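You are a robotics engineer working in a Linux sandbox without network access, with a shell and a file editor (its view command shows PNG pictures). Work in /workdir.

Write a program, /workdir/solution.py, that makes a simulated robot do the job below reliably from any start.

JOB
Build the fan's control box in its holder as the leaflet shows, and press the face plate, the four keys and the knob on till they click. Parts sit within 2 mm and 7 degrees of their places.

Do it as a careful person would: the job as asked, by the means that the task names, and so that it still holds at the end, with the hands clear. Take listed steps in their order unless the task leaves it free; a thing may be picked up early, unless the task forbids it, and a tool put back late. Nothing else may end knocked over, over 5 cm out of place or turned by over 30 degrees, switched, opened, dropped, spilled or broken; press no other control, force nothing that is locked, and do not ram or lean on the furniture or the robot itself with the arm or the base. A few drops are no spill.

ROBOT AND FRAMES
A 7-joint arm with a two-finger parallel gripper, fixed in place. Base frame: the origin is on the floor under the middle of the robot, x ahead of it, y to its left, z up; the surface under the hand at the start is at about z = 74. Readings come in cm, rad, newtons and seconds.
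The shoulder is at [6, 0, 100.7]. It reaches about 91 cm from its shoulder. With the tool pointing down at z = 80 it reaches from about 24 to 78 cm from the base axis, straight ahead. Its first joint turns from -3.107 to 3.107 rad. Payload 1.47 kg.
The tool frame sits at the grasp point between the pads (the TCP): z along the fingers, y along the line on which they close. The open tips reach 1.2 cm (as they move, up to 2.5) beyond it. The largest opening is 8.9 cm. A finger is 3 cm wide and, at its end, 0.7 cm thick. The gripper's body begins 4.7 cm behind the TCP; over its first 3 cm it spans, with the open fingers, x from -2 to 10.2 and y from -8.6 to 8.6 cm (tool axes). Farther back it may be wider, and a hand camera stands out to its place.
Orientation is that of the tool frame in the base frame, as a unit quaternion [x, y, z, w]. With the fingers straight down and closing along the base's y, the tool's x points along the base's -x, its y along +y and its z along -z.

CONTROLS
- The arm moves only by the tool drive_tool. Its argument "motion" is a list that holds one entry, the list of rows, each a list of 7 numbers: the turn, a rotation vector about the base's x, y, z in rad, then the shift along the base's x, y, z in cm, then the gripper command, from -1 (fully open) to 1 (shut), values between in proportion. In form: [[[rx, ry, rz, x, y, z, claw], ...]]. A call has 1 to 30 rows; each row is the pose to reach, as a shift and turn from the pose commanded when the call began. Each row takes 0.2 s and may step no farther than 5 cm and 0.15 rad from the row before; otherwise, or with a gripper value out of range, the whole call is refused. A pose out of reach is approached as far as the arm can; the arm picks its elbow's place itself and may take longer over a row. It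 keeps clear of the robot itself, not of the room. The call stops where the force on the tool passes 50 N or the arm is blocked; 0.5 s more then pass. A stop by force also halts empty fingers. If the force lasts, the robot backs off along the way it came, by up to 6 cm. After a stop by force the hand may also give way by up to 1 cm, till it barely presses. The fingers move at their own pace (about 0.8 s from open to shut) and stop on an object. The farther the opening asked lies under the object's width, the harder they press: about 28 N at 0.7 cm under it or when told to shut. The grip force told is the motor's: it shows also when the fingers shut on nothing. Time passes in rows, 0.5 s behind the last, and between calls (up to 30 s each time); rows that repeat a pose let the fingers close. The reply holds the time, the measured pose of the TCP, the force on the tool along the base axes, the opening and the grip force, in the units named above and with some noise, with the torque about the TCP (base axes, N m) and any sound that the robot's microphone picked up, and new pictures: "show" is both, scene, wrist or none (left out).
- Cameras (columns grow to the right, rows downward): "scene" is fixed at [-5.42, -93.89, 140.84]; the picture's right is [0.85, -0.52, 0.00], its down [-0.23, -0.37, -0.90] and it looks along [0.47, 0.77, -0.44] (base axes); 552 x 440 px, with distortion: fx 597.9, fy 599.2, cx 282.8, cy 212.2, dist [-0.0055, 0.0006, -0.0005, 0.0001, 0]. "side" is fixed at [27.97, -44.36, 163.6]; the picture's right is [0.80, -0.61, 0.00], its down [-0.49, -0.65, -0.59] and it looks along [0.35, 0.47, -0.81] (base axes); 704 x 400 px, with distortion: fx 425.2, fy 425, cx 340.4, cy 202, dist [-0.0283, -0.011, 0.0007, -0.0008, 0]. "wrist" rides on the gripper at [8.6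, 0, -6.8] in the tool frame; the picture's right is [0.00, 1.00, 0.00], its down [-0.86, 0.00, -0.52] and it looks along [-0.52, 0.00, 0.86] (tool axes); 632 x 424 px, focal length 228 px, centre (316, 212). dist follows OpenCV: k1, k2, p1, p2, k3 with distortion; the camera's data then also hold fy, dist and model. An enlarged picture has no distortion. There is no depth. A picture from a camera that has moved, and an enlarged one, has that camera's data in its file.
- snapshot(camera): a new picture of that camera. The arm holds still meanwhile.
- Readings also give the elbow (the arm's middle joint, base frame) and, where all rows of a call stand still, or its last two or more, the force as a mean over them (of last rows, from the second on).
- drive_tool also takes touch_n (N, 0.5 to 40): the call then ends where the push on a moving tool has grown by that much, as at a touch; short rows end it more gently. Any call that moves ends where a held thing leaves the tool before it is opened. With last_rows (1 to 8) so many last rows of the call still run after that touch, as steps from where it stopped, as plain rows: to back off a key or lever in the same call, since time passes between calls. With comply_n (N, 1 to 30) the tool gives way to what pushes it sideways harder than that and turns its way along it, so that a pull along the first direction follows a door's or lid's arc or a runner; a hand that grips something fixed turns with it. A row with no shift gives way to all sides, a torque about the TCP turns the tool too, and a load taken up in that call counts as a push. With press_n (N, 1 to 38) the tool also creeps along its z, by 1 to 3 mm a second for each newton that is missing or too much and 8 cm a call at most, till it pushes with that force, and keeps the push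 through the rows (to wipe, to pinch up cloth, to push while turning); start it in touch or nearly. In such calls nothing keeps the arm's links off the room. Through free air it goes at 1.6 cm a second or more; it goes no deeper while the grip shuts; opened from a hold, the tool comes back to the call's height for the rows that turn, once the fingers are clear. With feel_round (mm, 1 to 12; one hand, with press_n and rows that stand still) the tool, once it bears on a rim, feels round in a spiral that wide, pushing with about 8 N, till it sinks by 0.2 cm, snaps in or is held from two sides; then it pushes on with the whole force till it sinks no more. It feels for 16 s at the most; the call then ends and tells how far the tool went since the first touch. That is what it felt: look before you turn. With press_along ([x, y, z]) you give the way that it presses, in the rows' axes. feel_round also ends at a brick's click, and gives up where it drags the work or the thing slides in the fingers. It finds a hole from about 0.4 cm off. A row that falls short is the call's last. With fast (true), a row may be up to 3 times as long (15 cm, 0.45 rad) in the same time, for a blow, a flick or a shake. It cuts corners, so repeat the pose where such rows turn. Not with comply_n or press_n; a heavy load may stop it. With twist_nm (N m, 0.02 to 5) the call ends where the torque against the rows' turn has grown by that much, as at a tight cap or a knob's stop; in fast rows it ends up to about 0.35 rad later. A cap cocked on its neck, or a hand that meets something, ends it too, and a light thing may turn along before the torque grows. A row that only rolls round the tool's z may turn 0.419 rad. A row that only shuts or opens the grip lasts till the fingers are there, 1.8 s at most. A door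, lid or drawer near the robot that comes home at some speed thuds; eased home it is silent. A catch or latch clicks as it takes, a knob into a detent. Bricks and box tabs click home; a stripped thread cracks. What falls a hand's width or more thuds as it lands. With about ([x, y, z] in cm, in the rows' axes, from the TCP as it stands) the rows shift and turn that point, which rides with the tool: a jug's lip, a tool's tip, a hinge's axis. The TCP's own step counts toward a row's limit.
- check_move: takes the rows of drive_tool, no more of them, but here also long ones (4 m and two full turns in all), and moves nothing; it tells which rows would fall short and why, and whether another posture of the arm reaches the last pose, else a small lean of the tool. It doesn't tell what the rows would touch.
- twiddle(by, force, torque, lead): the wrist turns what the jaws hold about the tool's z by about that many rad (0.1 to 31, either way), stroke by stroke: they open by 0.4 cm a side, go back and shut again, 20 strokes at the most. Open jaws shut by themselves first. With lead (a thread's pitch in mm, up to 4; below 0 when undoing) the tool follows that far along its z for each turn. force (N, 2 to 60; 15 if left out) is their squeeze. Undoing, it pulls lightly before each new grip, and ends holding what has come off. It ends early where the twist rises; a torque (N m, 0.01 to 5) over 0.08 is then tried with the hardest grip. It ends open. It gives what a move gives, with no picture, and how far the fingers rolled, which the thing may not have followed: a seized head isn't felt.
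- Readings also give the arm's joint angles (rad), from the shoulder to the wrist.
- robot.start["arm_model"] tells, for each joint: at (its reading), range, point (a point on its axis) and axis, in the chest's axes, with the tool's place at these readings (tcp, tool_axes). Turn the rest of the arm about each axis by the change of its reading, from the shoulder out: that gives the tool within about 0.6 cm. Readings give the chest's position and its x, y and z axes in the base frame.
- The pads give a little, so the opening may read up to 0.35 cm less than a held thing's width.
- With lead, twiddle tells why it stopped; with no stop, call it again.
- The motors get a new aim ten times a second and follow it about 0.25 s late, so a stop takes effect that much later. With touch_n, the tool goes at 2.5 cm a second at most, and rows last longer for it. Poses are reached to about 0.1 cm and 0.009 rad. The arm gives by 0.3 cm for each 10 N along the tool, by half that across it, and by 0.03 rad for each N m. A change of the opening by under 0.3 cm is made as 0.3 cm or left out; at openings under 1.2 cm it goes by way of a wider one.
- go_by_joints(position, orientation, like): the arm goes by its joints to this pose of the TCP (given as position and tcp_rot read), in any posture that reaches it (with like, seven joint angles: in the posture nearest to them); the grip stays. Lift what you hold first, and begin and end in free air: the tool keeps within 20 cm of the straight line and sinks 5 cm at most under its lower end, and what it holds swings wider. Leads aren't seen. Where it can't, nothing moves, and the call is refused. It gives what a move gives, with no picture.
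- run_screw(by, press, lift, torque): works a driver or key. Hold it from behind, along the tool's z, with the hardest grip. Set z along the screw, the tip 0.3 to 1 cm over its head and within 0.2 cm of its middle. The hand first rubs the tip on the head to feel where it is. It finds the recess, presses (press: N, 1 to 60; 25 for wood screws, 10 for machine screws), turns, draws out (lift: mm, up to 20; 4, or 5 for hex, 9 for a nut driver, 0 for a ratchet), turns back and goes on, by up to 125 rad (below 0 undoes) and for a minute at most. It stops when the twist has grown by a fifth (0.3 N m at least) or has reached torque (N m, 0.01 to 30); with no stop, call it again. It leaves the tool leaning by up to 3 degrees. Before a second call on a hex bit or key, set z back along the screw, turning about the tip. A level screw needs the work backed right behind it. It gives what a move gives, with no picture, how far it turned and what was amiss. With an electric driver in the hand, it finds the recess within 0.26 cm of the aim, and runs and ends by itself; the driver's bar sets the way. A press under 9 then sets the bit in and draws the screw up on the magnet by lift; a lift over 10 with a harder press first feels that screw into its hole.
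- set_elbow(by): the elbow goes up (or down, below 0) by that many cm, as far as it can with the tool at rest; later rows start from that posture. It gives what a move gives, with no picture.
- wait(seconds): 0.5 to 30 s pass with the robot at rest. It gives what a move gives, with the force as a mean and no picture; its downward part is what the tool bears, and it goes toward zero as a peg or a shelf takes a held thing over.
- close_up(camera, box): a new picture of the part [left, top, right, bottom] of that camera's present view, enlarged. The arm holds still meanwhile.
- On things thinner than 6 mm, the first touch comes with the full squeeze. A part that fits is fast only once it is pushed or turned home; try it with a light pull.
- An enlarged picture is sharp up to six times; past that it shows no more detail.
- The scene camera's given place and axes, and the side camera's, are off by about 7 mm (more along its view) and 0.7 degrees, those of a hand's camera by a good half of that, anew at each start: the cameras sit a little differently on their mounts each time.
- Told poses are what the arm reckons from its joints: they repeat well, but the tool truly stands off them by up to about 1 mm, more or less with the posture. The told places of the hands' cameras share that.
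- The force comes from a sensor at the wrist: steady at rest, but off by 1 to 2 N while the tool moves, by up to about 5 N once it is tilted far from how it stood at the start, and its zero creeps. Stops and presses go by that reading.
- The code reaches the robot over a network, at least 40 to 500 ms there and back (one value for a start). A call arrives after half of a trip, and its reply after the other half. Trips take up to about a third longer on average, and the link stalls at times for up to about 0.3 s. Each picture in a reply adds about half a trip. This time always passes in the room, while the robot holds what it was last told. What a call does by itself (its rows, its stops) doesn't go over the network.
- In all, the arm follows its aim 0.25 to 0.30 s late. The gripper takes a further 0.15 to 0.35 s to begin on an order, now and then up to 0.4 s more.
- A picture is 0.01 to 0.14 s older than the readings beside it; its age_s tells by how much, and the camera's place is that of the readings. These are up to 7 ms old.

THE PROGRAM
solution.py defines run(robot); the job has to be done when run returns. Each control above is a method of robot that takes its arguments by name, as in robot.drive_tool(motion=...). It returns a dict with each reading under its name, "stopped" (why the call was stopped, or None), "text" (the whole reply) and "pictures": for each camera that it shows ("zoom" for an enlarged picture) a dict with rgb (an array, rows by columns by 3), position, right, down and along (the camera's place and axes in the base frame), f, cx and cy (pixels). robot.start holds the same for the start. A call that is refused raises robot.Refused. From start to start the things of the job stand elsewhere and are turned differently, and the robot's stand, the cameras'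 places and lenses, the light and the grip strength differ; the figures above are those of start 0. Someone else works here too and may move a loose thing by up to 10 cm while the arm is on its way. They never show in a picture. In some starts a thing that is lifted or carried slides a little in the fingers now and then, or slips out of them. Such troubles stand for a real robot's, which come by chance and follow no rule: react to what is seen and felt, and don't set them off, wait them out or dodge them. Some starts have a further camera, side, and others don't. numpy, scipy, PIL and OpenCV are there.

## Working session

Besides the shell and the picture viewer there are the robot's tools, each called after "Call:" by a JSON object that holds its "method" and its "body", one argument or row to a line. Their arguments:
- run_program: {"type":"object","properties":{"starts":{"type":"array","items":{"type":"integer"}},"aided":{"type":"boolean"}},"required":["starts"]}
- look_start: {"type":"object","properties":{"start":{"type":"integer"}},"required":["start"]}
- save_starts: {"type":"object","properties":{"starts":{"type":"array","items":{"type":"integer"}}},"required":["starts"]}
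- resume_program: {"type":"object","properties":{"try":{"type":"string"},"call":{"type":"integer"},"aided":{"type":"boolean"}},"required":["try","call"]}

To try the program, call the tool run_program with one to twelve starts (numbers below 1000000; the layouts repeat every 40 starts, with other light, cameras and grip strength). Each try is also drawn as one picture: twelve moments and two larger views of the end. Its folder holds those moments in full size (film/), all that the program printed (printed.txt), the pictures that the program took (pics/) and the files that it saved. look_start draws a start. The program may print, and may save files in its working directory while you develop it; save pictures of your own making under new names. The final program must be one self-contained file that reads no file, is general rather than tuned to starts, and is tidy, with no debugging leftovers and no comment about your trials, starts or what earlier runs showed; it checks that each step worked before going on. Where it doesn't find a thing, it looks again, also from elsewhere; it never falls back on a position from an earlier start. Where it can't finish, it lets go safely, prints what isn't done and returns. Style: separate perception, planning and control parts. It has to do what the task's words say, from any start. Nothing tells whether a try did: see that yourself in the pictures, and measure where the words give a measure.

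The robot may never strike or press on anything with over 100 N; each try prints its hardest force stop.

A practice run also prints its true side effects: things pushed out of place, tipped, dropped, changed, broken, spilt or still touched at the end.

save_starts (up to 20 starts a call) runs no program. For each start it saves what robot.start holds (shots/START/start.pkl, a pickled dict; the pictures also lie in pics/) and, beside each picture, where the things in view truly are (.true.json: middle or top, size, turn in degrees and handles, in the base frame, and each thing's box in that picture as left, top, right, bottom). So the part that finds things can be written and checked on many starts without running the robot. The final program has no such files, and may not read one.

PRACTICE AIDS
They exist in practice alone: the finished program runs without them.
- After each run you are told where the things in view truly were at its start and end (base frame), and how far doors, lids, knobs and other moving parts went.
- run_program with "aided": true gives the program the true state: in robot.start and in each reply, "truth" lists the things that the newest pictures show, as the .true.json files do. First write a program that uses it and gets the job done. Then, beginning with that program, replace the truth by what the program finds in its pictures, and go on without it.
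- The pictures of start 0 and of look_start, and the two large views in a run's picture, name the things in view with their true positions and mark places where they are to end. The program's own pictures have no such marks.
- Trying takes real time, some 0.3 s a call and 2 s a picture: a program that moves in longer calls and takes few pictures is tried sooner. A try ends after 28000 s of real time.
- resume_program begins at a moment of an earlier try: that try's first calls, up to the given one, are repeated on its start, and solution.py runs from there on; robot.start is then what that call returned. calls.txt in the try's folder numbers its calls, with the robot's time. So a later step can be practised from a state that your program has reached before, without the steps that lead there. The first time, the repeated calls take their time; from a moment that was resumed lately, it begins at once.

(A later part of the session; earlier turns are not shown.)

```bash
cd /workdir; ls; wc -l src/*; cat dev/build.sh
```

```text
__pycache__
dev
pics
runs
shots
solution.py
src
start0
v
   512 src/10_geometry.py
   276 src/20_fitting.py
   225 src/30_survey.py
   172 src/35_recognising.py
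   431 src/40_planning.py
    94 src/50_control.py
   498 src/60_job.py
  2208 total
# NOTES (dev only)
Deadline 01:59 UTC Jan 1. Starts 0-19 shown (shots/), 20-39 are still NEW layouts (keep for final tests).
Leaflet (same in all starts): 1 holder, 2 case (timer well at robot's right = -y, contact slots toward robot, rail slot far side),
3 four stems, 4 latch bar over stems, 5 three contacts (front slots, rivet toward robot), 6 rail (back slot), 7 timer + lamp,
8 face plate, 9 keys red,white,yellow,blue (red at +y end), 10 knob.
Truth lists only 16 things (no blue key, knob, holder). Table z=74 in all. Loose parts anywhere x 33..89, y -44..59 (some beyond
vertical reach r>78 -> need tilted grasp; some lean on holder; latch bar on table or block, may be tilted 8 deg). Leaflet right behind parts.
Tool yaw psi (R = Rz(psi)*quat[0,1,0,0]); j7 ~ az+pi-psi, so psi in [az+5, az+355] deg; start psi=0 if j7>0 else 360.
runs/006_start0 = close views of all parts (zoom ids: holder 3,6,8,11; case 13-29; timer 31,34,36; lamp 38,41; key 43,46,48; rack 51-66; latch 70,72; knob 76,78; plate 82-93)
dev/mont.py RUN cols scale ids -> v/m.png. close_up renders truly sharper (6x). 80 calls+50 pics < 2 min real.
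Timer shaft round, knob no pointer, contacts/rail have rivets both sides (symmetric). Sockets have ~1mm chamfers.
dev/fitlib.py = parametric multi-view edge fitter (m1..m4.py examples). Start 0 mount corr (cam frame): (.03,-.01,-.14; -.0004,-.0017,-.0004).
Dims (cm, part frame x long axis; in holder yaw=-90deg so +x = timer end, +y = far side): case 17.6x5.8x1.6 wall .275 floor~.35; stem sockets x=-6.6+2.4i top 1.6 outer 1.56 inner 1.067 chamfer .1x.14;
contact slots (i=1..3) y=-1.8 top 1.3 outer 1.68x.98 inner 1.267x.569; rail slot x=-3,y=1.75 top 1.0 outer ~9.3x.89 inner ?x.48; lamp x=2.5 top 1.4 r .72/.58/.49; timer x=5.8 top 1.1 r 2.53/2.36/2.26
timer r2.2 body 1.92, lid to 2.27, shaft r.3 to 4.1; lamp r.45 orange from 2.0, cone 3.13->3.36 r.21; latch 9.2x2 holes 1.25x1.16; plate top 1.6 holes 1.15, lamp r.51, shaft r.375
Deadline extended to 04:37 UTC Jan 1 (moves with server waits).
#!/bin/bash
# build.sh [dbg [STOP_AFTER|- [state.pkl]]]
cd /workdir; cat src/*.py > dev/sol.py; cp dev/sol.py solution.py
if [ "$1" == dbg ]; then cat dev/debug.py >> solution.py
  if [ -n "$2" ] && [ "$2" != - ]; then echo "STOP_AFTER = $2" >> solution.py; fi
  if [ -n "$3" ]; then python3 -c "
import sys,zlib,base64,pickle; b=open('$3','rb').read(); print('RESUME =',base64.b64encode(zlib.compress(b))); print('resume at call',pickle.loads(b)['call'],file=sys.stderr)" >> solution.py; fi
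fi
python3 -m py_compile solution.py
```

```bash
cd /workdir; cat src/60_job.py
```

```text
# ======================================================================================
# The job
# ======================================================================================

TABLE_Z = 74.0      # about; the close views of the holder correct it
NARROW = 0.6        # the opening with which the fingers hide least


class Worker:
    """Gets the hand about among the things on the table."""

    def __init__(self, robot):
        self.arm = Arm(robot)
        self.eyes = Eyes(robot, self.arm)
        self.scene = Scene(TABLE_Z)
        self.load = None        # the thing in the hand
        self.hold = None        # its pose in the tool frame

    def follow_route(self, goal):
        bulk = hand_shape(round(self.arm.gap, 1)).body[::3]
        if self.load:
            bulk = np.concatenate([bulk, apply(self.hold, self.load.shape.corners)])
        *way, _ = plan_route(self.scene, self.arm.pose, goal, bulk, self.load)
        if not self.arm.move(*way, step=2.5 if self.load else 3.8):
            raise Setback('the arm was stopped on its way')
        if way[-1][2, 3] - goal[2, 3] > 0.01 and self.arm.feel_to(goal, 5, 0.5):
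            self.arm.move(way[-1])
            raise Setback('something is in the way')

    def unwind(self):
        with suppress(FellShort):
            self.follow_route(home(self.arm.pose))
        self.arm.unwind(home(self.arm.pose))

    def travel(self, goal):
        """Takes the hand over everything to the goal.  The last leg, downward, is by feel."""
        if self.arm.wound and not self.load:
            self.unwind()
        try:
            self.follow_route(goal)
        except FellShort:
            self.unwind()
            self.follow_route(goal)


class Finder(Worker):
    """Finds the things on the table, and finds them again when they have moved."""

    def __init__(self, robot):
        super().__init__(robot)
        self.table = None       # the table's colour

    def overview(self):
        """Wide pictures of the whole table."""
        views = []
        way = 1 if self.arm.pose[1, 3] < 0 else -1
        for radius, bearings in ((42, (-42, -10, 22, 54)), (68, (52, 30, 8, -14, -36))):
            for angle in np.array(bearings[::way]) * DEG:
                self.travel(overlook(self.scene, radius, angle, 28))
                views.append(self.eyes.wide())
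        return views

    def views_round(self, point):
        """Wide pictures of the table round a point."""
        views = []
        for aside in (-9, 0, 9):
            radius = np.clip(level_distance(point, SHOULDER) - abs(aside) / 2, 40, 68)
            self.travel(overlook(self.scene, radius, bearing(point) + aside / radius, 24))
            views.append(self.eyes.wide())
        return views

    def calibrate(self, guess):
        """Finds the holder exactly, and with it how the camera sits and how high the table is."""
        holder = Thing('holder', 'wood')
        views, poses = [], []
        spot = guess[:3, 3]
        for twist, lean, height, back in ((0, 12, 24, 0), (-90, 12, 24, 0), (0, 0, 18, -8), (90, 12, 24, 0),
                                          (0, 35, 25, 7)):
            eye = spot + height * UP - back * outward(spot)
            self.travel(camera_pose(eye, bearing(spot) + np.pi + twist * DEG, lean * DEG))
            view = self.eyes.zoom(apply(guess, holder.shape.corners), 2.0)
            fit = sight_holder(view, guess)
            if fit.support > 0.7:
                views.append(view)
                poses.append(fit.pose)
        if len(views) < 3:
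            return None
        fingers = []
        for gap in (4.4, NARROW):
            self.arm.open_to(gap)
            fingers.append(self.eyes.zoom(apply(self.arm.pose, corners((-1.6, -3.6, -1.5), (1.6, 3.6, 2.5)))))
        mount, fit = calibrate(views, poses, fingers)
        if fit.support < 0.65:
            return None
        pose = fit.pose
        self.eyes.mount, self.scene.table_z = mount, pose[2, 3]
        if pose[:3, 1] @ outward(spot) < 0:
            pose = pose @ turn(z=np.pi)
        holder.pose, holder.exact = pose, True
        return holder

    def look_at(self, thing, margin, eyes=None):
        """An enlarged picture of the place where the thing should be, by default from straight above."""
        spot = thing.centre
        above = np.r_[spot[:2], self.scene.table_z + 18.5 + 0.6 * thing.radius]
        eyes = eyes or [above - back * outward(spot) for back in (0, 4, 8, 14)]
        self.travel(plan_look(self.scene, spot, eyes, self.arm.gap))
        return self.eyes.zoom(thing.corners, margin)

    def second_look(self, thing, first, fits):
        """Decides between the fits to a first picture by a picture from aside; the thing may lean on others."""
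        lengthwise = thing.pose[:3, np.argmax(thing.shape.size * (np.abs(thing.pose[2, :3]) < 0.5))]
        asides = [7 * np.cross(UP, way) * side for way in (lengthwise, outward(thing.centre)) for side in (1, -1)]
        views = [first, self.look_at(thing, 1.5, [first.camera[:3, 3] + aside for aside in asides])]
        others, ledges = self.scene.hiding(thing), self.scene.ledges(thing)
        reconcile(thing.shape, thing.pose, *views, others)
        rated = []
        for fit in fits:
            level = refine(thing.shape, fit.pose, views, LEVEL, others, 0.2)
            rated.append((level.strength + 0.06, level))
            if level.strength < 0.85:
                rated += [(lean.strength, lean) for lean in recognise_leaning(thing, fit.pose, views, others, ledges)]
        rated = [(merit, fit) for merit, fit in rated if self.scene.possible(thing, fit.pose)]
        return max(rated, key=lambda entry: entry[0], default=(0, None))[1]

    def inspect(self, thing, guess, span=1.0, fallen=False):
        """Takes a close look for the thing at a rough place.  Tells whether it is there."""
        shape = thing.shape
        thing.pose, thing.exact, thing.racked = guess, False, False
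        try:
            view = self.look_at(thing, span + 0.7 + fallen)
            maps, fits = tints(view, self.table), []
            for face in [UP, *TUMBLES.get(thing.kind, [])] if fallen else [UP]:
                heights = self.scene.rest_heights(thing) if face is UP else [self.scene.table_z]
                guesses = [pose for height in heights
                           for pose in turned_guesses(thing, shape.laid(face, thing.centre, height, yaw_of(guess)))]
                fits.append(recognise(thing, guesses, view, self.scene.hiding(thing), span, maps))
            fits = sorted(filter(None, fits), key=lambda fit: -fit.strength)
            if fits:
                fit, thing.pose = fits[0], fits[0].pose
                if fallen or fit.support < (0.78 if self.scene.touching(thing) else 0.65):
                    fit = self.second_look(thing, view, fits[:3])
                if fit and fit.support > 0.5 and fit.strength > 0.5 and self.scene.possible(thing, fit.pose):
                    thing.pose, thing.exact = fit.pose, True
        finally:
            thing.pose = thing.pose if thing.exact else None
        return thing.exact

    def find(self, thing, survey, guesses, **options):
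        for guess in guesses:
            with suppress(Setback):
                if self.inspect(thing, guess, **options):
                    survey.claim(thing.shape, thing.pose)
                    return True
        return False

    def find_racks(self, survey):
        """Finds the two racks, and the contacts and the rail that stand in one of them."""
        rack, spare = Thing('contact rack', 'rack'), Thing('spare rack', 'rack')
        places = [pose for _, pose in survey.patches('rack', 1.3, 19, 2.8, 2)]
        metal = survey.layer('orange', 2.0) + survey.layer('yellow', 2.0)
        places.sort(key=lambda pose: -metal[survey.footprint(rack.shape, pose, 0)].mean())
        for thing, guess in zip((rack, spare), places):
            self.scene.things.append(thing)
            if not self.inspect(thing, guess, 1.5):
                thing.pose = guess
            survey.claim(thing.shape, thing.pose, 0.6)
        if rack.pose is None:
            raise Stuck('the rack of the contacts was not found')
        copper = survey.layer('orange', 2.0) - survey.layer('yellow', 2.0)
        if (copper * apply(inv(rack.pose), survey.grid)[..., 0])[survey.footprint(rack.shape, rack.pose, 0)].sum() > 0:
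            rack.pose = rack.pose @ turn(z=np.pi)
        for kind, tint, x in [('contact', 'orange', x) for x in RACK_CONTACT_X] + [('rail', 'yellow', RACK_RAIL_X)]:
            self.scene.things.append(Thing(kind, tint, rack.pose @ shift(x, 0, RACK_FLOOR), exact=True, racked=True))

    def take_stock(self, parts):
        """Finds the leaflet, the holder, the racks and the parts."""
        self.arm.unwind(home(self.arm.pose))
        self.arm.open_to(NARROW)
        views = self.overview()
        self.table = table_colour(views)
        survey = Survey(views, self.table, self.scene.table_z)
        leaflet = Thing('leaflet', 'paper', survey.leaflet())
        self.scene.things.append(leaflet)
        holder = next(filter(None, map(self.calibrate, survey.candidates(Thing('holder', 'wood')))), None)
        if holder is None:
            raise Stuck('the holder was not found')
        self.scene.things.append(holder)
        for view in views:
            view.mount = self.eyes.mount
        leaflet.pose = Survey(views, self.table, self.scene.table_z).leaflet()
        survey = Survey(views, self.table, self.scene.table_z, leaflet.pose)
        self.scene.top = survey.top
        survey.claim(holder.shape, holder.pose, 0.0)
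        self.find_racks(survey)
        for thing in sorted(parts, key=lambda thing: -np.prod(thing.shape.size[:2])):
            self.scene.things.append(thing)
            self.find(thing, survey, survey.candidates(thing))
        block, bar = Thing('block', 'wood'), self.scene.the('bar')
        self.scene.things.append(block)
        if bar.exact and bar.shape.bottom(bar.pose) > self.scene.table_z + 0.6:
            block.pose = block.shape.laid(UP, bar.centre, self.scene.table_z, yaw_of(bar.pose))
        else:
            self.find(block, survey, survey.candidates(block))
        if any(thing.pose is None for thing in parts):
            self.search(views, holder.centre)

    def recheck(self, views, near):
        """Takes a close look at those loose things near a point that wide pictures don't show where they were."""
        for thing in self.scene.loose():
            if thing.pose is not None and not thing.racked and level_distance(thing.centre, near) < 14 + thing.radius:
                if assess(thing.shape, thing.pose, views, self.scene.hiding(thing)).strength < 0.55:
                    self.inspect(thing, thing.pose)

    def search(self, views, near):
        """Looks for the missing things in wide pictures: on the open table first, then on and among the others."""
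        survey = Survey(views, self.table, self.scene.table_z, self.scene.the('leaflet').pose)
        table = survey.free.copy()
        missing = [thing for thing in self.scene.loose() if thing.pose is None]
        for in_the_open, thing in product((True, False), sorted(missing, key=lambda thing: -thing.radius)):
            if thing.pose is None:
                survey.free = table.copy()
                for other in self.scene.standing():
                    if in_the_open or other.tint == thing.tint:
                        survey.claim(other.shape, other.pose, None if in_the_open and other.kind != 'leaflet' else 0.4)
                self.find(thing, survey, survey.fallen(thing, near, 0.5 * in_the_open), span=1.4, fallen=True)


class Handler(Finder):
    """Picks parts up and sets them down."""

    def __init__(self, robot):
        super().__init__(robot)
        self.grasp = None       # how the load is held

    def look_over(self, thing, goal):
        """Two pictures of the thing with the hand turned as for the grasp.  Tells whether it is still there."""
        high, near = plan_look_over(self.scene, thing, goal, self.arm.gap)
        self.travel(high)
        others = self.scene.hiding(thing)
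        above = self.eyes.zoom(thing.corners, 0.8)
        rough = scan(thing.visible, [thing.pose], [above], 0.2 if thing.racked else 0.35, others, 0.05)[0]
        fit = refine(thing.visible, rough, [above], FLAT, others)
        if fit.support < 0.45:
            return False
        thing.pose = fit.pose
        self.travel(near)
        fit = pinpoint(thing, [above, self.eyes.zoom(thing.corners, 0.8)], others, self.scene.rest_heights(thing))
        thing.pose = fit.pose
        return fit.support > 0.4

    def lower_round(self, thing, grasp):
        """Brings the open fingers down round the thing.  Tells whether they got there."""
        goal = thing.pose @ grasp.tool
        self.arm.move(lifted(goal, self.arm.pose[2, 3] - goal[2, 3]))
        shut, opened = (apply(goal, hand_shape(round(gap, 1)).body)[:, 2].min() for gap in (grasp.width, self.arm.gap))
        if shut > self.scene.table_z + 0.12:
            return not self.arm.feel_to(goal, 3) or self.arm.pose[2, 3] < goal[2, 3] + 0.25
        # A flat thing leaves no room for error, so the table is felt for.
        if self.arm.feel_to(lifted(goal, 0.5), 3):
            return False
        if self.arm.feel_to(lifted(goal, -0.6), 2, 0.1):
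            self.arm.move(lifted(self.arm.pose, opened - shut + 0.04))
        return abs(self.arm.pose[2, 3] - goal[2, 3]) < 0.3

    def pick(self, thing, grasp):
        self.arm.open_to(grasp.opening)
        reached = self.look_over(thing, thing.pose @ grasp.tool) and self.lower_round(thing, grasp)
        if reached:
            self.arm.shut()
        if not reached or not 0.6 * thing.shape.size.min() < self.arm.gap < grasp.width + 0.3:
            self.arm.open_to(grasp.opening)
            self.arm.move(lifted(self.arm.pose, 3), step=1.5)
            thing.pose = None
            raise Setback(f'the {thing.name} is not where it was')
        view = self.eyes.zoom(thing.corners, 0.8)
        around = [(shape, inv(view.tool) @ pose) for shape, pose in self.scene.hiding(thing)]
        expected = squared_up(thing, inv(view.tool) @ thing.pose, inv(grasp.tool))
        self.hold = refine(thing.visible, expected, [view.in_hand()], GRIPPED, around).pose
        thing.racked = False
        self.load, self.grasp, self.arm.held = thing, grasp, self.arm.gap
        self.arm.rise(1.2, 0.4)

    def check_hold(self, widely, *also):
        """Follows a slide of the load in the fingers, in a picture that also shows further points."""
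        thing = self.load
        thing.pose = self.arm.pose @ self.hold
        view = self.eyes.zoom(np.concatenate([thing.corners, *also]), 2.5 if also else 1.5)
        self.hold = follow_slide(thing.shape, self.hold, view, self.scene.hiding(thing), widely)
        thing.pose = self.arm.pose @ self.hold
        return view

    def release(self, spare):
        self.load.pose = self.load.right_way_up(self.arm.pose @ self.hold)
        self.load = None
        self.arm.open_to(self.arm.gap + spare)

    def set_down(self, near, suits=None):
        """Stands the load on free table near a point, if possible in a pose that suits what comes next."""
        thing, grasp = self.load, self.grasp
        spots = list(islice(plan_set_down(self.scene, thing, self.hold, grasp, near), 20 if suits else 1))
        if not spots:
            raise Stuck(f'there is no room to put the {thing.name} down')
        spot = next((spot for spot in spots if suits and suits(*self.scene.supposing(thing, thing.right_way_up(spot)))),
                    spots[0])
        self.travel(shift(z=2.0) @ spot @ inv(self.hold))
        self.check_hold(True)
        self.arm.move(shift(z=2.0) @ spot @ inv(self.hold))
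        self.arm.feel_to(shift(z=-0.8) @ spot @ inv(self.hold), 2, 0.12)
        self.release(1.2)
        thing.pose = resting(thing.pose, thing.shape, [self.scene.table_z])
        self.arm.move(lifted(self.arm.pose, 3), step=1.0)
        if not self.inspect(thing, thing.pose, fallen=tilt_of(thing.right_way_up(spot)) > 10 * DEG):
            raise Setback(f'the {thing.name} did not stay where it was put')

    def rake(self, thing, stroke):
        """Draws a long part nearer with the fingers behind it."""
        self.arm.open_to(RAKE_GAP)
        self.travel(stroke[0])
        self.arm.feel_to(stroke[1], 8, 0.4)
        guess = shift(*(self.arm.pose[:3, 3] - stroke[0][:3, 3])) @ thing.pose
        self.arm.move(shift(*(0.1 * (stroke[0] - stroke[1])[:3, 3])) @ self.arm.pose)
        self.arm.rise(3)
        self.inspect(thing, guess, 1.8, tilt_of(guess) > 30 * DEG)

    def rearrange(self, thing, step):
        """Rights a part, or moves it or what is in its way, so that it can be grasped for its step."""
        now = turns_left(thing, face_of(thing.pose))
        for turns in range(now + 1):
            if grasp := plan_any_grasp(self.scene, thing, turns):
                self.pick(thing, grasp)
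                self.set_down(thing.centre, lambda scene, moved: plan_any_grasp(scene, moved, turns - 1) if turns
                              else plan_grasp(scene, moved, step))
                return
        for other in self.scene.loose():
            if other is thing or other.pose is None or other.racked or np.linalg.norm(other.centre - thing.centre) > 16:
                continue
            grasp = plan_any_grasp(self.scene, other, turns_left(other, face_of(other.pose)))
            if grasp and plan_any_grasp(self.scene.supposing(other, None)[0], thing, now):
                self.pick(other, grasp)
                self.set_down(other.centre + 15 * unit(other.centre - thing.centre))
                return
        if thing.radius < 3 or not (stroke := plan_rake(self.scene, thing)):
            raise Stuck(f'the {thing.name} cannot be grasped where it lies')
        self.rake(thing, stroke)


class Builder(Handler):
    """Puts the parts into the box."""

    def seat(self, step):
        return self.scene.the(step.base).pose @ step.seat

    def locate_base(self, step, view, part):
        """Measures anew where the thing that takes the part is."""
        base = self.scene.the(step.base)
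        others = [(other.shape, other.pose) for other in self.scene.standing(base) if other.built_in or other is part]
        rough = scan(base.shape, [base.pose], [view], 0.25, others, 0.04)[0]
        base.pose = refine(base.shape, rough, [view], FLAT, others, 0.1).pose

    def insert(self, step):
        """Lines the load up over its seat and lets it down into it by feel."""
        thing, across = self.load, self.scene.the(step.base).pose[:3, 1]

        def goal(height):
            return shift(z=height) @ self.seat(step) @ turn(z=self.grasp.seat_turn) @ inv(self.hold)

        high = goal(self.scene.table_z + CRUISE + 0.5 - self.seat(step)[2, 3])
        # The hold is checked beside the holder, where the camera has plain table behind the load.
        beyond = across @ (self.arm.pose - high)[:3, 3] > 0 and across @ high[:3, 0] < 0.5
        self.travel(shift(*((7 if beyond and reachable(shift(*(7 * across)) @ high) else -7) * across)) @ high)
        seated = apply(self.seat(step), thing.shape.corners)
        if step.kind == 'plate':    # it will hide the case
            self.locate_base(step, self.check_hold(True, seated), thing)
        else:
            self.check_hold(True)
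        self.travel(goal(step.entry + 0.6))
        for offset in (0, 0.22, -0.22):     # along the pads, where the hold is least sure
            view = self.check_hold(False, seated)
            if step.kind != 'plate' or offset:
                self.locate_base(step, view, thing)
            points, aside = apply(self.hold, thing.shape.corners), shift(offset)
            for _ in range(2):
                self.arm.move(goal(step.entry + 0.3) @ aside)
                if np.abs(apply(self.arm.pose, points) - apply(goal(0) @ aside, points))[:, :2].max() < 0.07:
                    break
            self.arm.feel_to(goal(-0.35) @ aside, 6, 0.15)
            if self.arm.pose[2, 3] - goal(0)[2, 3] < (step.entry + 0.2 if step.kind == 'knob' else 0.35):
                self.release(0.6)
                self.arm.rise(step.entry + 3)
                return
            self.arm.move(goal(step.entry + 0.6), step=1.0)
        raise Setback(f'the {thing.name} does not go in')

    def press(self, step, thing):
        """Presses a part with the shut fingers, harder and harder, till it clicks."""
        self.arm.shut()
        spot, yaw = ((-0.6, 2.1), 0) if step.kind == 'plate' else ((0, 0), -np.pi / 2)
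        goal = self.seat(step) @ shift(*spot, thing.shape.size[2] + tip_reach(0)) @ turn(z=yaw) @ TOOL_DOWN
        self.travel(shift(z=1.4 if step.kind == 'knob' else 0.8) @ goal)
        heard = self.arm.snaps
        for force in (12, 24, 34, 40):
            # The arm gives outward under a push from below, so the stroke leans inward.
            self.arm.feel_to(shift(*(-3.2 * (UP + 0.1 * outward(goal[:3, 3])))) @ goal, force, 0.15)
            self.arm.move(shift(z=0.5) @ goal, step=1.5)
            if self.arm.snaps > heard:
                self.arm.rise(3)
                return
        raise Stuck(f'the {thing.name} did not click')

    def in_seat(self, step, thing, slack):
        """Whether two pictures out of three, from different sides, show the thing in its seat or up to slack above."""
        base = self.scene.the(step.base)
        within = inv(base.pose) @ thing.pose
        above, aside = thing.centre + (17 + 0.6 * thing.radius) * UP, 9 * self.arm.pose[:3, 1]
        votes = []
        for eyes in (None, [above], [above + aside, above - aside]):
            view = self.look_at(thing, 2.5, eyes) if eyes else self.eyes.zoom(thing.corners, 2.5)
            if step.kind != 'plate':
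                self.locate_base(step, view, thing)
            thing.pose = base.pose @ within
            votes.append(sits_at(thing, view, self.scene.hiding(thing), slack))
            if votes.count(votes[-1]) == 2:
                return votes[-1]

    def advance(self, step, parts):
        """Does the next thing towards a step.  Tells whether the step is done."""
        thing, grasp = next(((thing, grasp) for thing in parts if (grasp := plan_grasp(self.scene, thing, step))),
                            (parts[0], None))
        if grasp is None:
            self.rearrange(thing, step)
            return False
        self.pick(thing, grasp)
        heard = self.arm.snaps
        try:
            self.insert(step)
        except Slipped:
            if level_distance((self.arm.pose @ self.hold)[:3, 3], self.seat(step)[:3, 3]) > 0.5:
                raise
            self.load = None
        thing.pose = self.seat(step) @ turn(z=grasp.seat_turn)
        loose = step.snaps and self.arm.snaps == heard
        if not self.in_seat(step, thing, step.entry if loose else 0.0):
            thing.pose = None
            raise Setback(f'the {thing.name} is not in its place')
        thing.built_in = True
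        if loose:
            self.press(step, thing)
        return True

    def build_in(self, step):
        """Does one step of the leaflet; after a setback it looks round and tries again."""
        parts = [thing for thing in self.scene.loose() if (thing.kind, thing.tint) == (step.kind, step.tint)]
        upset, trouble = None, 'it took too many tries'
        for _ in range(12):
            try:
                if self.load:
                    self.set_down(self.arm.pose[:3, 3])
                if upset is not None:
                    self.arm.open_to(NARROW)
                    views = self.views_round(upset)
                    self.recheck(views, upset)
                    self.search(views, upset)
                if all(thing.pose is None for thing in parts):
                    self.arm.open_to(NARROW)
                    self.search(self.overview(), self.seat(step)[:3, 3] if upset is None else upset)
                upset, known = None, [thing for thing in parts if thing.pose is not None]
                if not known:
                    raise Stuck(f'the {parts[0].name} was not found')
                if self.advance(step, known):
                    return
            except Setback as setback:
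                upset, trouble = self.arm.pose[:3, 3] if upset is None else upset, str(setback)
                if self.load and not self.arm.held:
                    self.load.pose, self.load = None, None
        raise Stuck(trouble)

    def withdraw(self):
        """Puts down whatever is held and takes the hand away."""
        with suppress(Stuck, Setback):
            if self.load:
                self.set_down(self.arm.pose[:3, 3])
        self.follow_route(home(self.arm.pose))


def run(robot):
    builder, steps = Builder(robot), leaflet_steps()
    try:
        builder.take_stock([Thing(step.kind, step.tint) for step in steps if step.kind not in RACKED])
        while steps:
            builder.build_in(steps[0])
            steps.pop(0)
    except (Stuck, Setback, robot.Refused) as trouble:
        print(f'Stopped, as {trouble}.  Not built in:', ', '.join(Thing(step.kind, step.tint).name for step in steps))
    with suppress(Stuck, Setback, robot.Refused):
        builder.withdraw()
```

```bash
cd /workdir; cat src/10_geometry.py
```

```text
"""Builds the fan control box in its holder, in the order of the leaflet.

The file has five parts: geometry and part models, perception, planning, control, and the job.
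Lengths are in cm, angles in rad, poses are 4 x 4 matrices.  A part's own frame has its origin in
the middle of its underside, z up and x along its length (in the box: towards the timer).
"""
import copy
from contextlib import suppress
from dataclasses import dataclass, replace
from functools import lru_cache
from itertools import islice, product

import cv2
import numpy as np
from scipy.spatial.transform import Rotation

# ======================================================================================
# Geometry and part models
# ======================================================================================

DEG = np.pi / 180
X, Y, UP = np.eye(3)
inv = np.linalg.inv


def shift(x=0.0, y=0.0, z=0.0):
    pose = np.eye(4)
    pose[:3, 3] = x, y, z
    return pose


def turn(x=0.0, y=0.0, z=0.0):
    """The pose of a rotation vector."""
    pose = np.eye(4)
    pose[:3, :3] = cv2.Rodrigues(np.array([x, y, z], float))[0]
    return pose


def spun(pose, yaw, pivot):
    """The pose turned about the vertical through a point of its own."""
    return nudged(pose, np.array([0, 0, 0, 0, 0, yaw]), pivot)


def place(x, y, z, yaw):
    return shift(x, y, z) @ turn(z=yaw)


def apply(pose, points):
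    return np.asarray(points, float) @ pose[:3, :3].T + pose[:3, 3]


def nudged(pose, step, pivot):
    """The pose shifted by step[:3] and turned by step[3:] about a point of its own."""
    centre = apply(pose, pivot)
    return shift(*(centre + step[:3])) @ turn(*step[3:]) @ shift(*-centre) @ pose


def rotation_of(pose):
    return Rotation.from_matrix(pose[:3, :3]).as_rotvec()


def yaw_of(pose):
    return np.arctan2(pose[1, 0], pose[0, 0])


def tilt_of(pose):
    return np.arccos(np.clip(pose[2, 2], -1, 1))


def unit(vector):
    return vector / np.linalg.norm(vector)


def level_distance(first, second):
    return np.hypot(first[0] - second[0], first[1] - second[1])


def aligning(start, end):
    """The least turn that takes one unit vector to another."""
    axis = np.cross(start, end)
    size = np.linalg.norm(axis)
    return turn(*(axis / size if size > 1e-9 else X) * np.arctan2(size, start @ end))


def face_of(pose):
    """The direction along one of a thing's own axes that points most nearly up."""
    axis = np.abs(pose[2, :3]).argmax()
    return np.eye(3)[axis] * np.sign(pose[2, axis])


def slant_of(pose):
    """The angle by which a thing is off resting squarely on one of its faces."""
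    return np.arccos(min(np.abs(pose[2, :3]).max(), 1))


def wrap(angle, period=2 * np.pi):
    return (angle + period / 2) % period - period / 2


def ramp(value, zero, one):
    return np.clip((value - zero) / (one - zero), 0, 1)


def lattice(xs, ys, zs):
    return np.stack(np.meshgrid(xs, ys, zs, indexing='ij'), -1).reshape(-1, 3).astype(float)


def corners(low, high):
    return lattice(*zip(low, high))


class Shape:
    """A rigid thing: the edges that a camera sees of it and the convex solids that it fills."""

    def __init__(self):
        self.lines = []       # sharp edges, as pairs of points
        self.cylinders = []   # upright cylinders, whose outline depends on the viewpoint
        self.cushions = []    # boxes with rounded edges, likewise
        self.solids = []      # rows (nx, ny, nz, d): inside is n . p <= d
        self.bounds = []      # (low, high) corners of each solid
        self.creases = False  # whether rounded edges count inside the outline too, where they are vague

    def line(self, start, end):
        self.lines.append((start, end))

    def loop(self, points, trim=0.0):
        points = np.array(points, float)
        for start, end in zip(points, np.roll(points, -1, 0)):
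            cut = (end - start) / np.linalg.norm(end - start) * trim
            self.line(start + cut, end - cut)

    def rect(self, x, y, z, length, width, trim=0.0):
        self.loop([(x + i * length / 2, y + j * width / 2, z)
                   for i, j in ((-1, -1), (1, -1), (1, 1), (-1, 1))], trim)

    def circle(self, x, y, z, radius, plane=(X, Y)):
        angles = np.linspace(0, 2 * np.pi, 32 if radius > 1 else 16 if radius > 0.25 else 8, endpoint=False)
        radius *= 1 + (np.pi / len(angles)) ** 2 / 3
        self.loop([(x, y, z) + radius * (np.cos(a) * plane[0] + np.sin(a) * plane[1]) for a in angles])

    def solid(self, x, y, bottom, top, length, width):
        low = np.array([x - length / 2, y - width / 2, bottom])
        high = np.array([x + length / 2, y + width / 2, top])
        self.solids.append(np.column_stack([np.vstack([np.eye(3), -np.eye(3)]), np.r_[high, -low]]))
        self.bounds.append((low, high))

    def round_solid(self, x, bottom, top, radius):
        sides = [(np.cos(a), np.sin(a), 0, 0.98 * radius + x * np.cos(a)) for a in np.arange(16) * np.pi / 8]
        self.solids.append(np.array(sides + [(0, 0, 1, top), (0, 0, -1, -bottom)]))
        self.bounds.append((np.array([x - radius, -radius, bottom]), np.array([x + radius, radius, top])))

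    def walls(self, x, y, bottom, top, length, width, thickness):
        for side in (-1, 1):
            self.solid(x + side * (length - thickness) / 2, y, bottom, top, thickness, width)
            self.solid(x, y + side * (width - thickness) / 2, bottom, top, length, thickness)

    def box(self, x, y, bottom, top, length, width, trim=0.0):
        """A box with sharp edges, or with rounded upright corners if trim is given."""
        self.rect(x, y, bottom, length, width, trim)
        self.rect(x, y, top, length, width, trim)
        self.solid(x, y, bottom, top, length, width)
        if not trim:
            for corner in corners(*self.bounds[-1])[::2]:
                self.line(corner, corner + (top - bottom) * UP)

    def cushion(self, bottom, top, length, width, radius):
        self.cushions.append((np.array([0, 0, (bottom + top) / 2]),
                              np.array([length, width, top - bottom]) / 2 - radius, radius))
        gap = 0.35 * radius
        self.solid(0, 0, bottom + gap, top - gap, length - 2 * gap, width - 2 * gap)
        self.bounds[-1] = (np.array([-length / 2, -width / 2, bottom]), np.array([length / 2, width / 2, top]))

    def cylinder(self, bottom, top, radius):
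        self.circle(0, 0, bottom, radius)
        self.circle(0, 0, top, radius)
        self.cylinders.append((bottom, top, radius))
        self.round_solid(0, bottom, top, radius)

    def done(self):
        self.lines = np.array(self.lines, float).reshape(-1, 2, 3)
        self.low = np.min([low for low, _ in self.bounds], 0)
        self.high = np.max([high for _, high in self.bounds], 0)
        self.size = self.high - self.low
        self.middle = (self.low + self.high) / 2
        self.corners = self.lines[:, 0] if self.cylinders else corners(self.low, self.high)
        return self

    def creased(self):
        shape = copy.copy(self)
        shape.creases = True
        return shape

    def edges(self, eye):
        """All edges as seen from eye (in the shape's frame), hidden ones included."""
        outline = []
        for bottom, top, radius in self.cylinders:
            distance = np.hypot(eye[0], eye[1])
            if distance > radius:
                for side in (-1, 1):
                    angle = np.arctan2(eye[1], eye[0]) + side * np.arccos(radius / distance)
                    x, y = radius * np.cos(angle), radius * np.sin(angle)
                    outline.append(((x, y, bottom), (x, y, top)))
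        for centre, half, radius in self.cushions:
            for axis in range(3):
                along, first, second = np.roll(np.eye(3), -axis, 0)
                for a, b in ((first, second), (first, -second), (-first, second), (-first, -second)):
                    middle = centre + (a + b) * half
                    facing = a @ (eye - middle), b @ (eye - middle)
                    if facing[0] * facing[1] < 0:
                        middle = middle + radius * unit(a * abs(facing[1]) + b * abs(facing[0]))
                    elif self.creases and min(facing) > 0.15 * max(facing) > 0:
                        middle = middle + radius * unit(a + b)
                    else:
                        continue
                    outline.append((middle - along * half, middle + along * half))
        return np.concatenate([self.lines, np.array(outline, float).reshape(-1, 2, 3)])

    def hides(self, eye, points):
        """Which of the points lie behind one of the solids, seen from eye."""
        hidden = np.zeros(len(points), bool)
        rays = points - eye
        for faces in self.solids:
            slope = rays @ faces[:, :3].T
            slope[np.abs(slope) < 1e-9] = 1e-9
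            reach = (faces[:, 3] - 0.005 - faces[:, :3] @ eye) / slope
            enter = np.where(slope < 0, reach, 0).max(1)
            leave = np.where(slope > 0, reach, 1).min(1)
            hidden |= np.maximum(enter, 0) < np.minimum(leave, 1)
        return hidden

    def bottom(self, pose):
        return apply(pose, self.corners)[:, 2].min()

    def on(self, pose, height):
        """The pose, raised or lowered so that the shape's lowest point is at that height."""
        return shift(z=height - self.bottom(pose)) @ pose

    def laid(self, face, spot, height, yaw=0.0):
        """The pose in which it rests at that height with its middle over the spot and that direction up."""
        return self.on(place(*spot[:2], 0, yaw) @ aligning(face, UP) @ shift(*-self.middle), height)

    def levelled(self, pose):
        """The pose, tipped about the middle onto its nearest face."""
        tip = rotation_of(aligning(pose[:3, :3] @ face_of(pose), UP))
        return nudged(pose, np.r_[0, 0, 0, tip], self.middle)

    def distance(self, points):
        """Signed distance of the points from the solids (never more than the true one)."""
        nearest = np.full(len(points), np.inf)
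        for faces in self.solids:
            beyond = points @ faces[:, :3].T - faces[:, 3]
            gap = beyond.max(1)
            if len(faces) == 6:
                gap = np.where(gap > 0, np.linalg.norm(np.maximum(beyond, 0), axis=1), gap)
            nearest = np.minimum(nearest, gap)
        return nearest

    def skin(self, spacing, depth=0.0):
        """Points all over the solids' surfaces, or that deep under them; larger solids get them farther apart."""
        points = []
        for low, high in self.bounds:
            inset = np.minimum(depth, (high - low) / 2)
            low, high, step = low + inset, high - inset, max(spacing, np.max(high - low) / 14)
            axes = [np.linspace(a, b, int(np.ceil((b - a) / step)) + 1) for a, b in zip(low, high)]
            grid = lattice(*axes)
            points.append(grid[(np.isclose(grid, low) | np.isclose(grid, high)).any(1)])
        points = np.concatenate(points)
        return points[self.distance(points) < -depth / 2] if depth else points


# Places in the case's frame.
STEM_X = (0.6, -1.8, -4.2, -6.6)
LAMP_X, TIMER_X = 2.5, 5.8
CONTACT_Y, RAIL_Y = -1.8, 1.75
CASE_FLOOR, CASE_TOP = 0.4, 1.6
HOLDER_FLOOR = 1.0
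# Places of the contacts and the rail along their rack, and the depth of its slots.
RACK_CONTACT_X, RACK_RAIL_X, RACK_FLOOR = (-8.5, -5.5, -2.5), 4.8, 0.38


def case_shape():
    shape = Shape()
    shape.rect(0, 0, 0, 17.6, 5.8)
    shape.rect(0, 0, CASE_TOP, 17.6, 5.8)
    shape.rect(0, 0, CASE_TOP, 17.05, 5.25)
    shape.walls(0, 0, 0, CASE_TOP, 17.6, 5.8, 0.275)
    shape.solid(0, 0, 0, CASE_FLOOR, 17.6, 5.8)
    sockets = [(x, 0, 1.6, 1.562, 1.562, 0.248) for x in STEM_X]
    sockets += [(x, CONTACT_Y, 1.3, 1.682, 0.982, 0.207) for x in STEM_X[:3]]
    sockets += [(-3, RAIL_Y, 1.0, 9.27, 0.89, 0.204)]
    for x, y, top, length, width, wall in sockets:
        shape.rect(x, y, top, length, width, 0.15)
        shape.rect(x, y, top, length - 2 * wall + 0.205, width - 2 * wall + 0.205, 0.15)
        shape.rect(x, y, top - 0.142, length - 2 * wall, width - 2 * wall, 0.1)
        shape.walls(x, y, 0, top - 0.05, length, width, wall - 0.07)
    for x, top, radii in ((LAMP_X, 1.4, (0.718, 0.577)), (TIMER_X, 1.08, (2.533, 2.361))):
        for radius in radii:
            shape.circle(x, 0, top, radius)
        shape.round_solid(x, 0, top - 0.05, radii[0])
    return shape.done()


def holder_shape():
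    shape = Shape()
    shape.cushion(0, HOLDER_FLOOR, 21.6, 9.2, 0.15)
    shape.rect(0, 0, 1.78, 19.33, 7.52)
    shape.rect(0, 0, 1.78, 18.01, 6.21)
    shape.rect(0, 0, HOLDER_FLOOR, 19.33, 7.52)
    shape.rect(0, 0, HOLDER_FLOOR, 17.72, 5.92)
    shape.walls(0, 0, HOLDER_FLOOR, 1.55, 19.33, 7.52, 0.8)
    shape.walls(0, 0, 1.55, 1.78, 19.33, 7.52, 0.655)
    for x in (-10.2, 10.2):
        for y in (-3.8, 3.8):
            shape.circle(x, y, 1.02, 0.37)
    return shape.done()


def plate_shape():
    shape = Shape()
    shape.box(0, 0, 0, 1.7, 17.6, 5.8, 0.25)
    shape.rect(0, 0, 0, 17.05, 5.25, 0.25)
    for x in STEM_X:
        shape.rect(x, 0, 1.7, 1.146, 1.146)
    shape.circle(LAMP_X, 0, 1.7, 0.51)
    shape.circle(TIMER_X, 0, 1.7, 0.376)
    return shape.done()


def bar_shape():
    shape = Shape()
    shape.box(0, 0, 0, 0.4, 9.2, 2.0, 0.25)
    for x in STEM_X:
        shape.rect(x + 3, 0, 0.4, 1.24, 1.16)
    return shape.done()


def timer_shape():
    shape = Shape()
    shape.cylinder(0, 2.2, 2.2)
    shape.circle(0, 0, 1.92, 2.2)
    shape.circle(0, 0, 2.3, 2.115)
    shape.cylinder(2.3, 4.0, 0.3)
    shape.circle(0, 0, 4.1, 0.215)
    return shape.done()


def lamp_shape():
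    shape = Shape()
    shape.cylinder(0, 3.15, 0.45)
    shape.circle(0, 0, 2.03, 0.45)
    shape.circle(0, 0, 3.4, 0.21)
    shape.solid(0, 0, 3.15, 3.4, 0.3, 0.3)
    return shape.done()


def knob_shape():
    shape = Shape()
    shape.cylinder(0, 1.3, 1.545)
    shape.circle(0, 0, 1.5, 1.355)
    shape.circle(0, 0, 0, 0.45)
    shape.solid(0, 0, 1.3, 1.5, 1.9, 1.9)
    return shape.done()


def key_shape():
    shape = Shape()
    shape.box(0, 0, 0, 0.9, 1.93, 1.98)
    shape.rect(0, 0, 0, 1.28, 1.28)
    shape.cushion(0.85, 1.48, 2.0, 2.6, 0.18)
    return shape.done()


def plain_shape(length, width, height, radius):
    shape = Shape()
    shape.cushion(0, height, length, width, radius)
    return shape.done()


def riveted_shape(length, width, rivets, bottom=0.0):
    """A contact or the rail, from some height up."""
    shape = Shape()
    shape.cushion(bottom, 2.3, length, width, 0.075)
    for x, side in product(rivets, (-1, 1)):
        shape.circle(x, side * (width / 2 + 0.03), 1.75, 0.22, (X, UP))
    return shape.done()


def leaflet_shape():
    """The board leans back from its lower edge, which is the x axis; its foot lies behind it."""
    shape = Shape()
    shape.solid(0, 7, 0, 26.5, 43, 14)
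    shape.solids[0] = np.vstack([shape.solids[0], (0, -np.cos(27 * DEG), np.sin(27 * DEG), 0)])
    return shape.done()


CONTACT, RAIL = (1.19, 0.51, [0]), (8.78, 0.39, [-3.6, -1.2, 1.2, 3.6])
SHAPES = {
    'case': case_shape(), 'plate': plate_shape(), 'bar': bar_shape(), 'timer': timer_shape(),
    'lamp': lamp_shape(), 'knob': knob_shape(), 'key': key_shape(),
    'stem': plain_shape(0.98, 0.98, 4.01, 0.1),
    'contact': riveted_shape(*CONTACT), 'rail': riveted_shape(*RAIL),
    'holder': holder_shape(), 'leaflet': leaflet_shape(),
    'contact rack': plain_shape(20.0, 2.6, 1.1, 0.05),
    'spare rack': plain_shape(18.0, 3.0, 1.6, 0.05),
    'block': plain_shape(8.0, 1.1, 0.87, 0.05),
}
# What shows of the parts that stand in the rack.
RACKED = {'contact': riveted_shape(*CONTACT, 0.72), 'rail': riveted_shape(*RAIL, 0.72)}
# The turn about its z after which a part looks and fits the same (0: any turn).
SYMMETRY = {'case': 2 * np.pi, 'plate': 2 * np.pi, 'stem': np.pi / 2, 'timer': 0, 'lamp': 0, 'knob': 0}

# The parts that are the same upside down.
REVERSIBLE = ('stem', 'bar')
# The directions of its own, besides z, that a part may have up after a fall.
TUMBLES = {'case': [-UP], 'stem': [Y], 'contact': [Y, X], 'rail': [Y], 'timer': [Y], 'lamp': [Y],
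           'plate': [-UP], 'key': [-UP, Y, X], 'knob': [-UP, Y]}

TOOL_DOWN = turn(y=np.pi)
CAMERA_IN_TOOL = shift(8.64, 0, -6.74) @ turn(y=-np.arcsin(0.5168)) @ turn(z=np.pi / 2)
WIDEST = 8.89


def tip_reach(gap):
    """How far the finger tips stand beyond the TCP; they swing forward as they close."""
    return np.interp(gap, (0, 1.3, 2.2, 3.6, 4.4, 5.3, 6.2, 7.08, 8.0, 8.89),
                     (2.46, 2.5, 2.5, 2.44, 2.36, 2.22, 2.05, 1.82, 1.54, 1.21))


@lru_cache(maxsize=64)
def hand_shape(gap):
    """Fingers, links, body and camera in the tool frame."""
    shape = Shape()
    tip = tip_reach(gap)
    for side in (-1, 1):
        shape.solid(0, side * (gap / 2 + 0.1), tip - 4.2, tip - 0.1, 2.96, 0.2)
        shape.solid(0, side * (gap / 2 + 0.45), tip - 4.2, tip, 3.2, 0.5)
        shape.solid(0, side * (gap / 2 + 1.05), tip - 4.2, tip - 0.85, 1.7, 0.72)
        shape.solid(0, side * (gap / 2 + 1.05), -4.7, tip - 3.9, 3.0, 1.7)
        shape.solid(0, side * (gap / 2 + 2.6), -6.5, tip - 5.0, 1.8, 1.6)
        shape.solid(0, side * (gap / 2 + 4.3), -7.5, tip - 6.2, 1.6, 1.8)
    shape.fingers = list(shape.bounds)
    shape.solid(0, 0, -9, -4.7, 5.4, 10.2)
    shape.solid(0, 0, -17, -9, 7.4, 10.2)
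    shape.solid(-4.5, 0, -12.8, -8.4, 2.4, 3.6)
    shape.solid(0, 0, -32, -17, 10, 10)
    shape.done()
    camera = Shape()
    camera.solid(9.2, 0, -10.6, -6.8, 3.8, 4.2)
    camera.solid(5.5, 0, -13, -9, 4.0, 2.0)
    shape.body = np.concatenate([shape.skin(0.25), camera.skin(0.7)])
    return shape


def finger_edges(gap):
    """The edges of the fingers that the wrist camera always sees."""
    shape = Shape()
    tip = tip_reach(gap)
    for side in (-1, 1):
        pad, back = side * gap / 2, side * (gap / 2 + 0.7)
        shape.line((1.375, pad + side * 0.2, tip), (1.375, back, tip))
        shape.line((1.59, back, tip - 0.5), (1.59, back, tip - 3.6))
        shape.line((1.2, pad, tip - 0.13), (-1.2, pad, tip - 0.13))
        shape.line((-1.46, pad, tip - 0.5), (-1.46, pad, tip - 3.0))
    shape.bounds.append((np.array([-1.6, -gap / 2, 0]), np.array([1.6, gap / 2, tip])))
    return shape.done()


@dataclass(eq=False)
class Thing:
    """Something on the table, and what is known about it."""
    kind: str
    tint: str
    pose: np.ndarray = None
    exact: bool = False       # the pose comes from a close look, not just from the survey
    racked: bool = False
    built_in: bool = False

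    @property
    def shape(self):
        return SHAPES[self.kind]

    @property
    def visible(self):
        return RACKED[self.kind] if self.racked else self.shape

    @property
    def name(self):
        return f'{self.tint} key' if self.kind == 'key' else self.kind

    @property
    def symmetry(self):
        return SYMMETRY.get(self.kind, np.pi)

    @property
    def centre(self):
        return apply(self.pose, self.shape.middle)

    @property
    def corners(self):
        return apply(self.pose, self.shape.corners)

    @property
    def radius(self):
        return np.linalg.norm(self.shape.size) / 2

    def right_way_up(self, pose):
        """The pose, turned over if the part is upside down and the same either way."""
        if self.kind in REVERSIBLE and pose[2, 2] < -0.7:
            return nudged(pose, np.r_[0, 0, 0, np.pi * pose[:3, 0]], self.shape.middle)
        return pose
```

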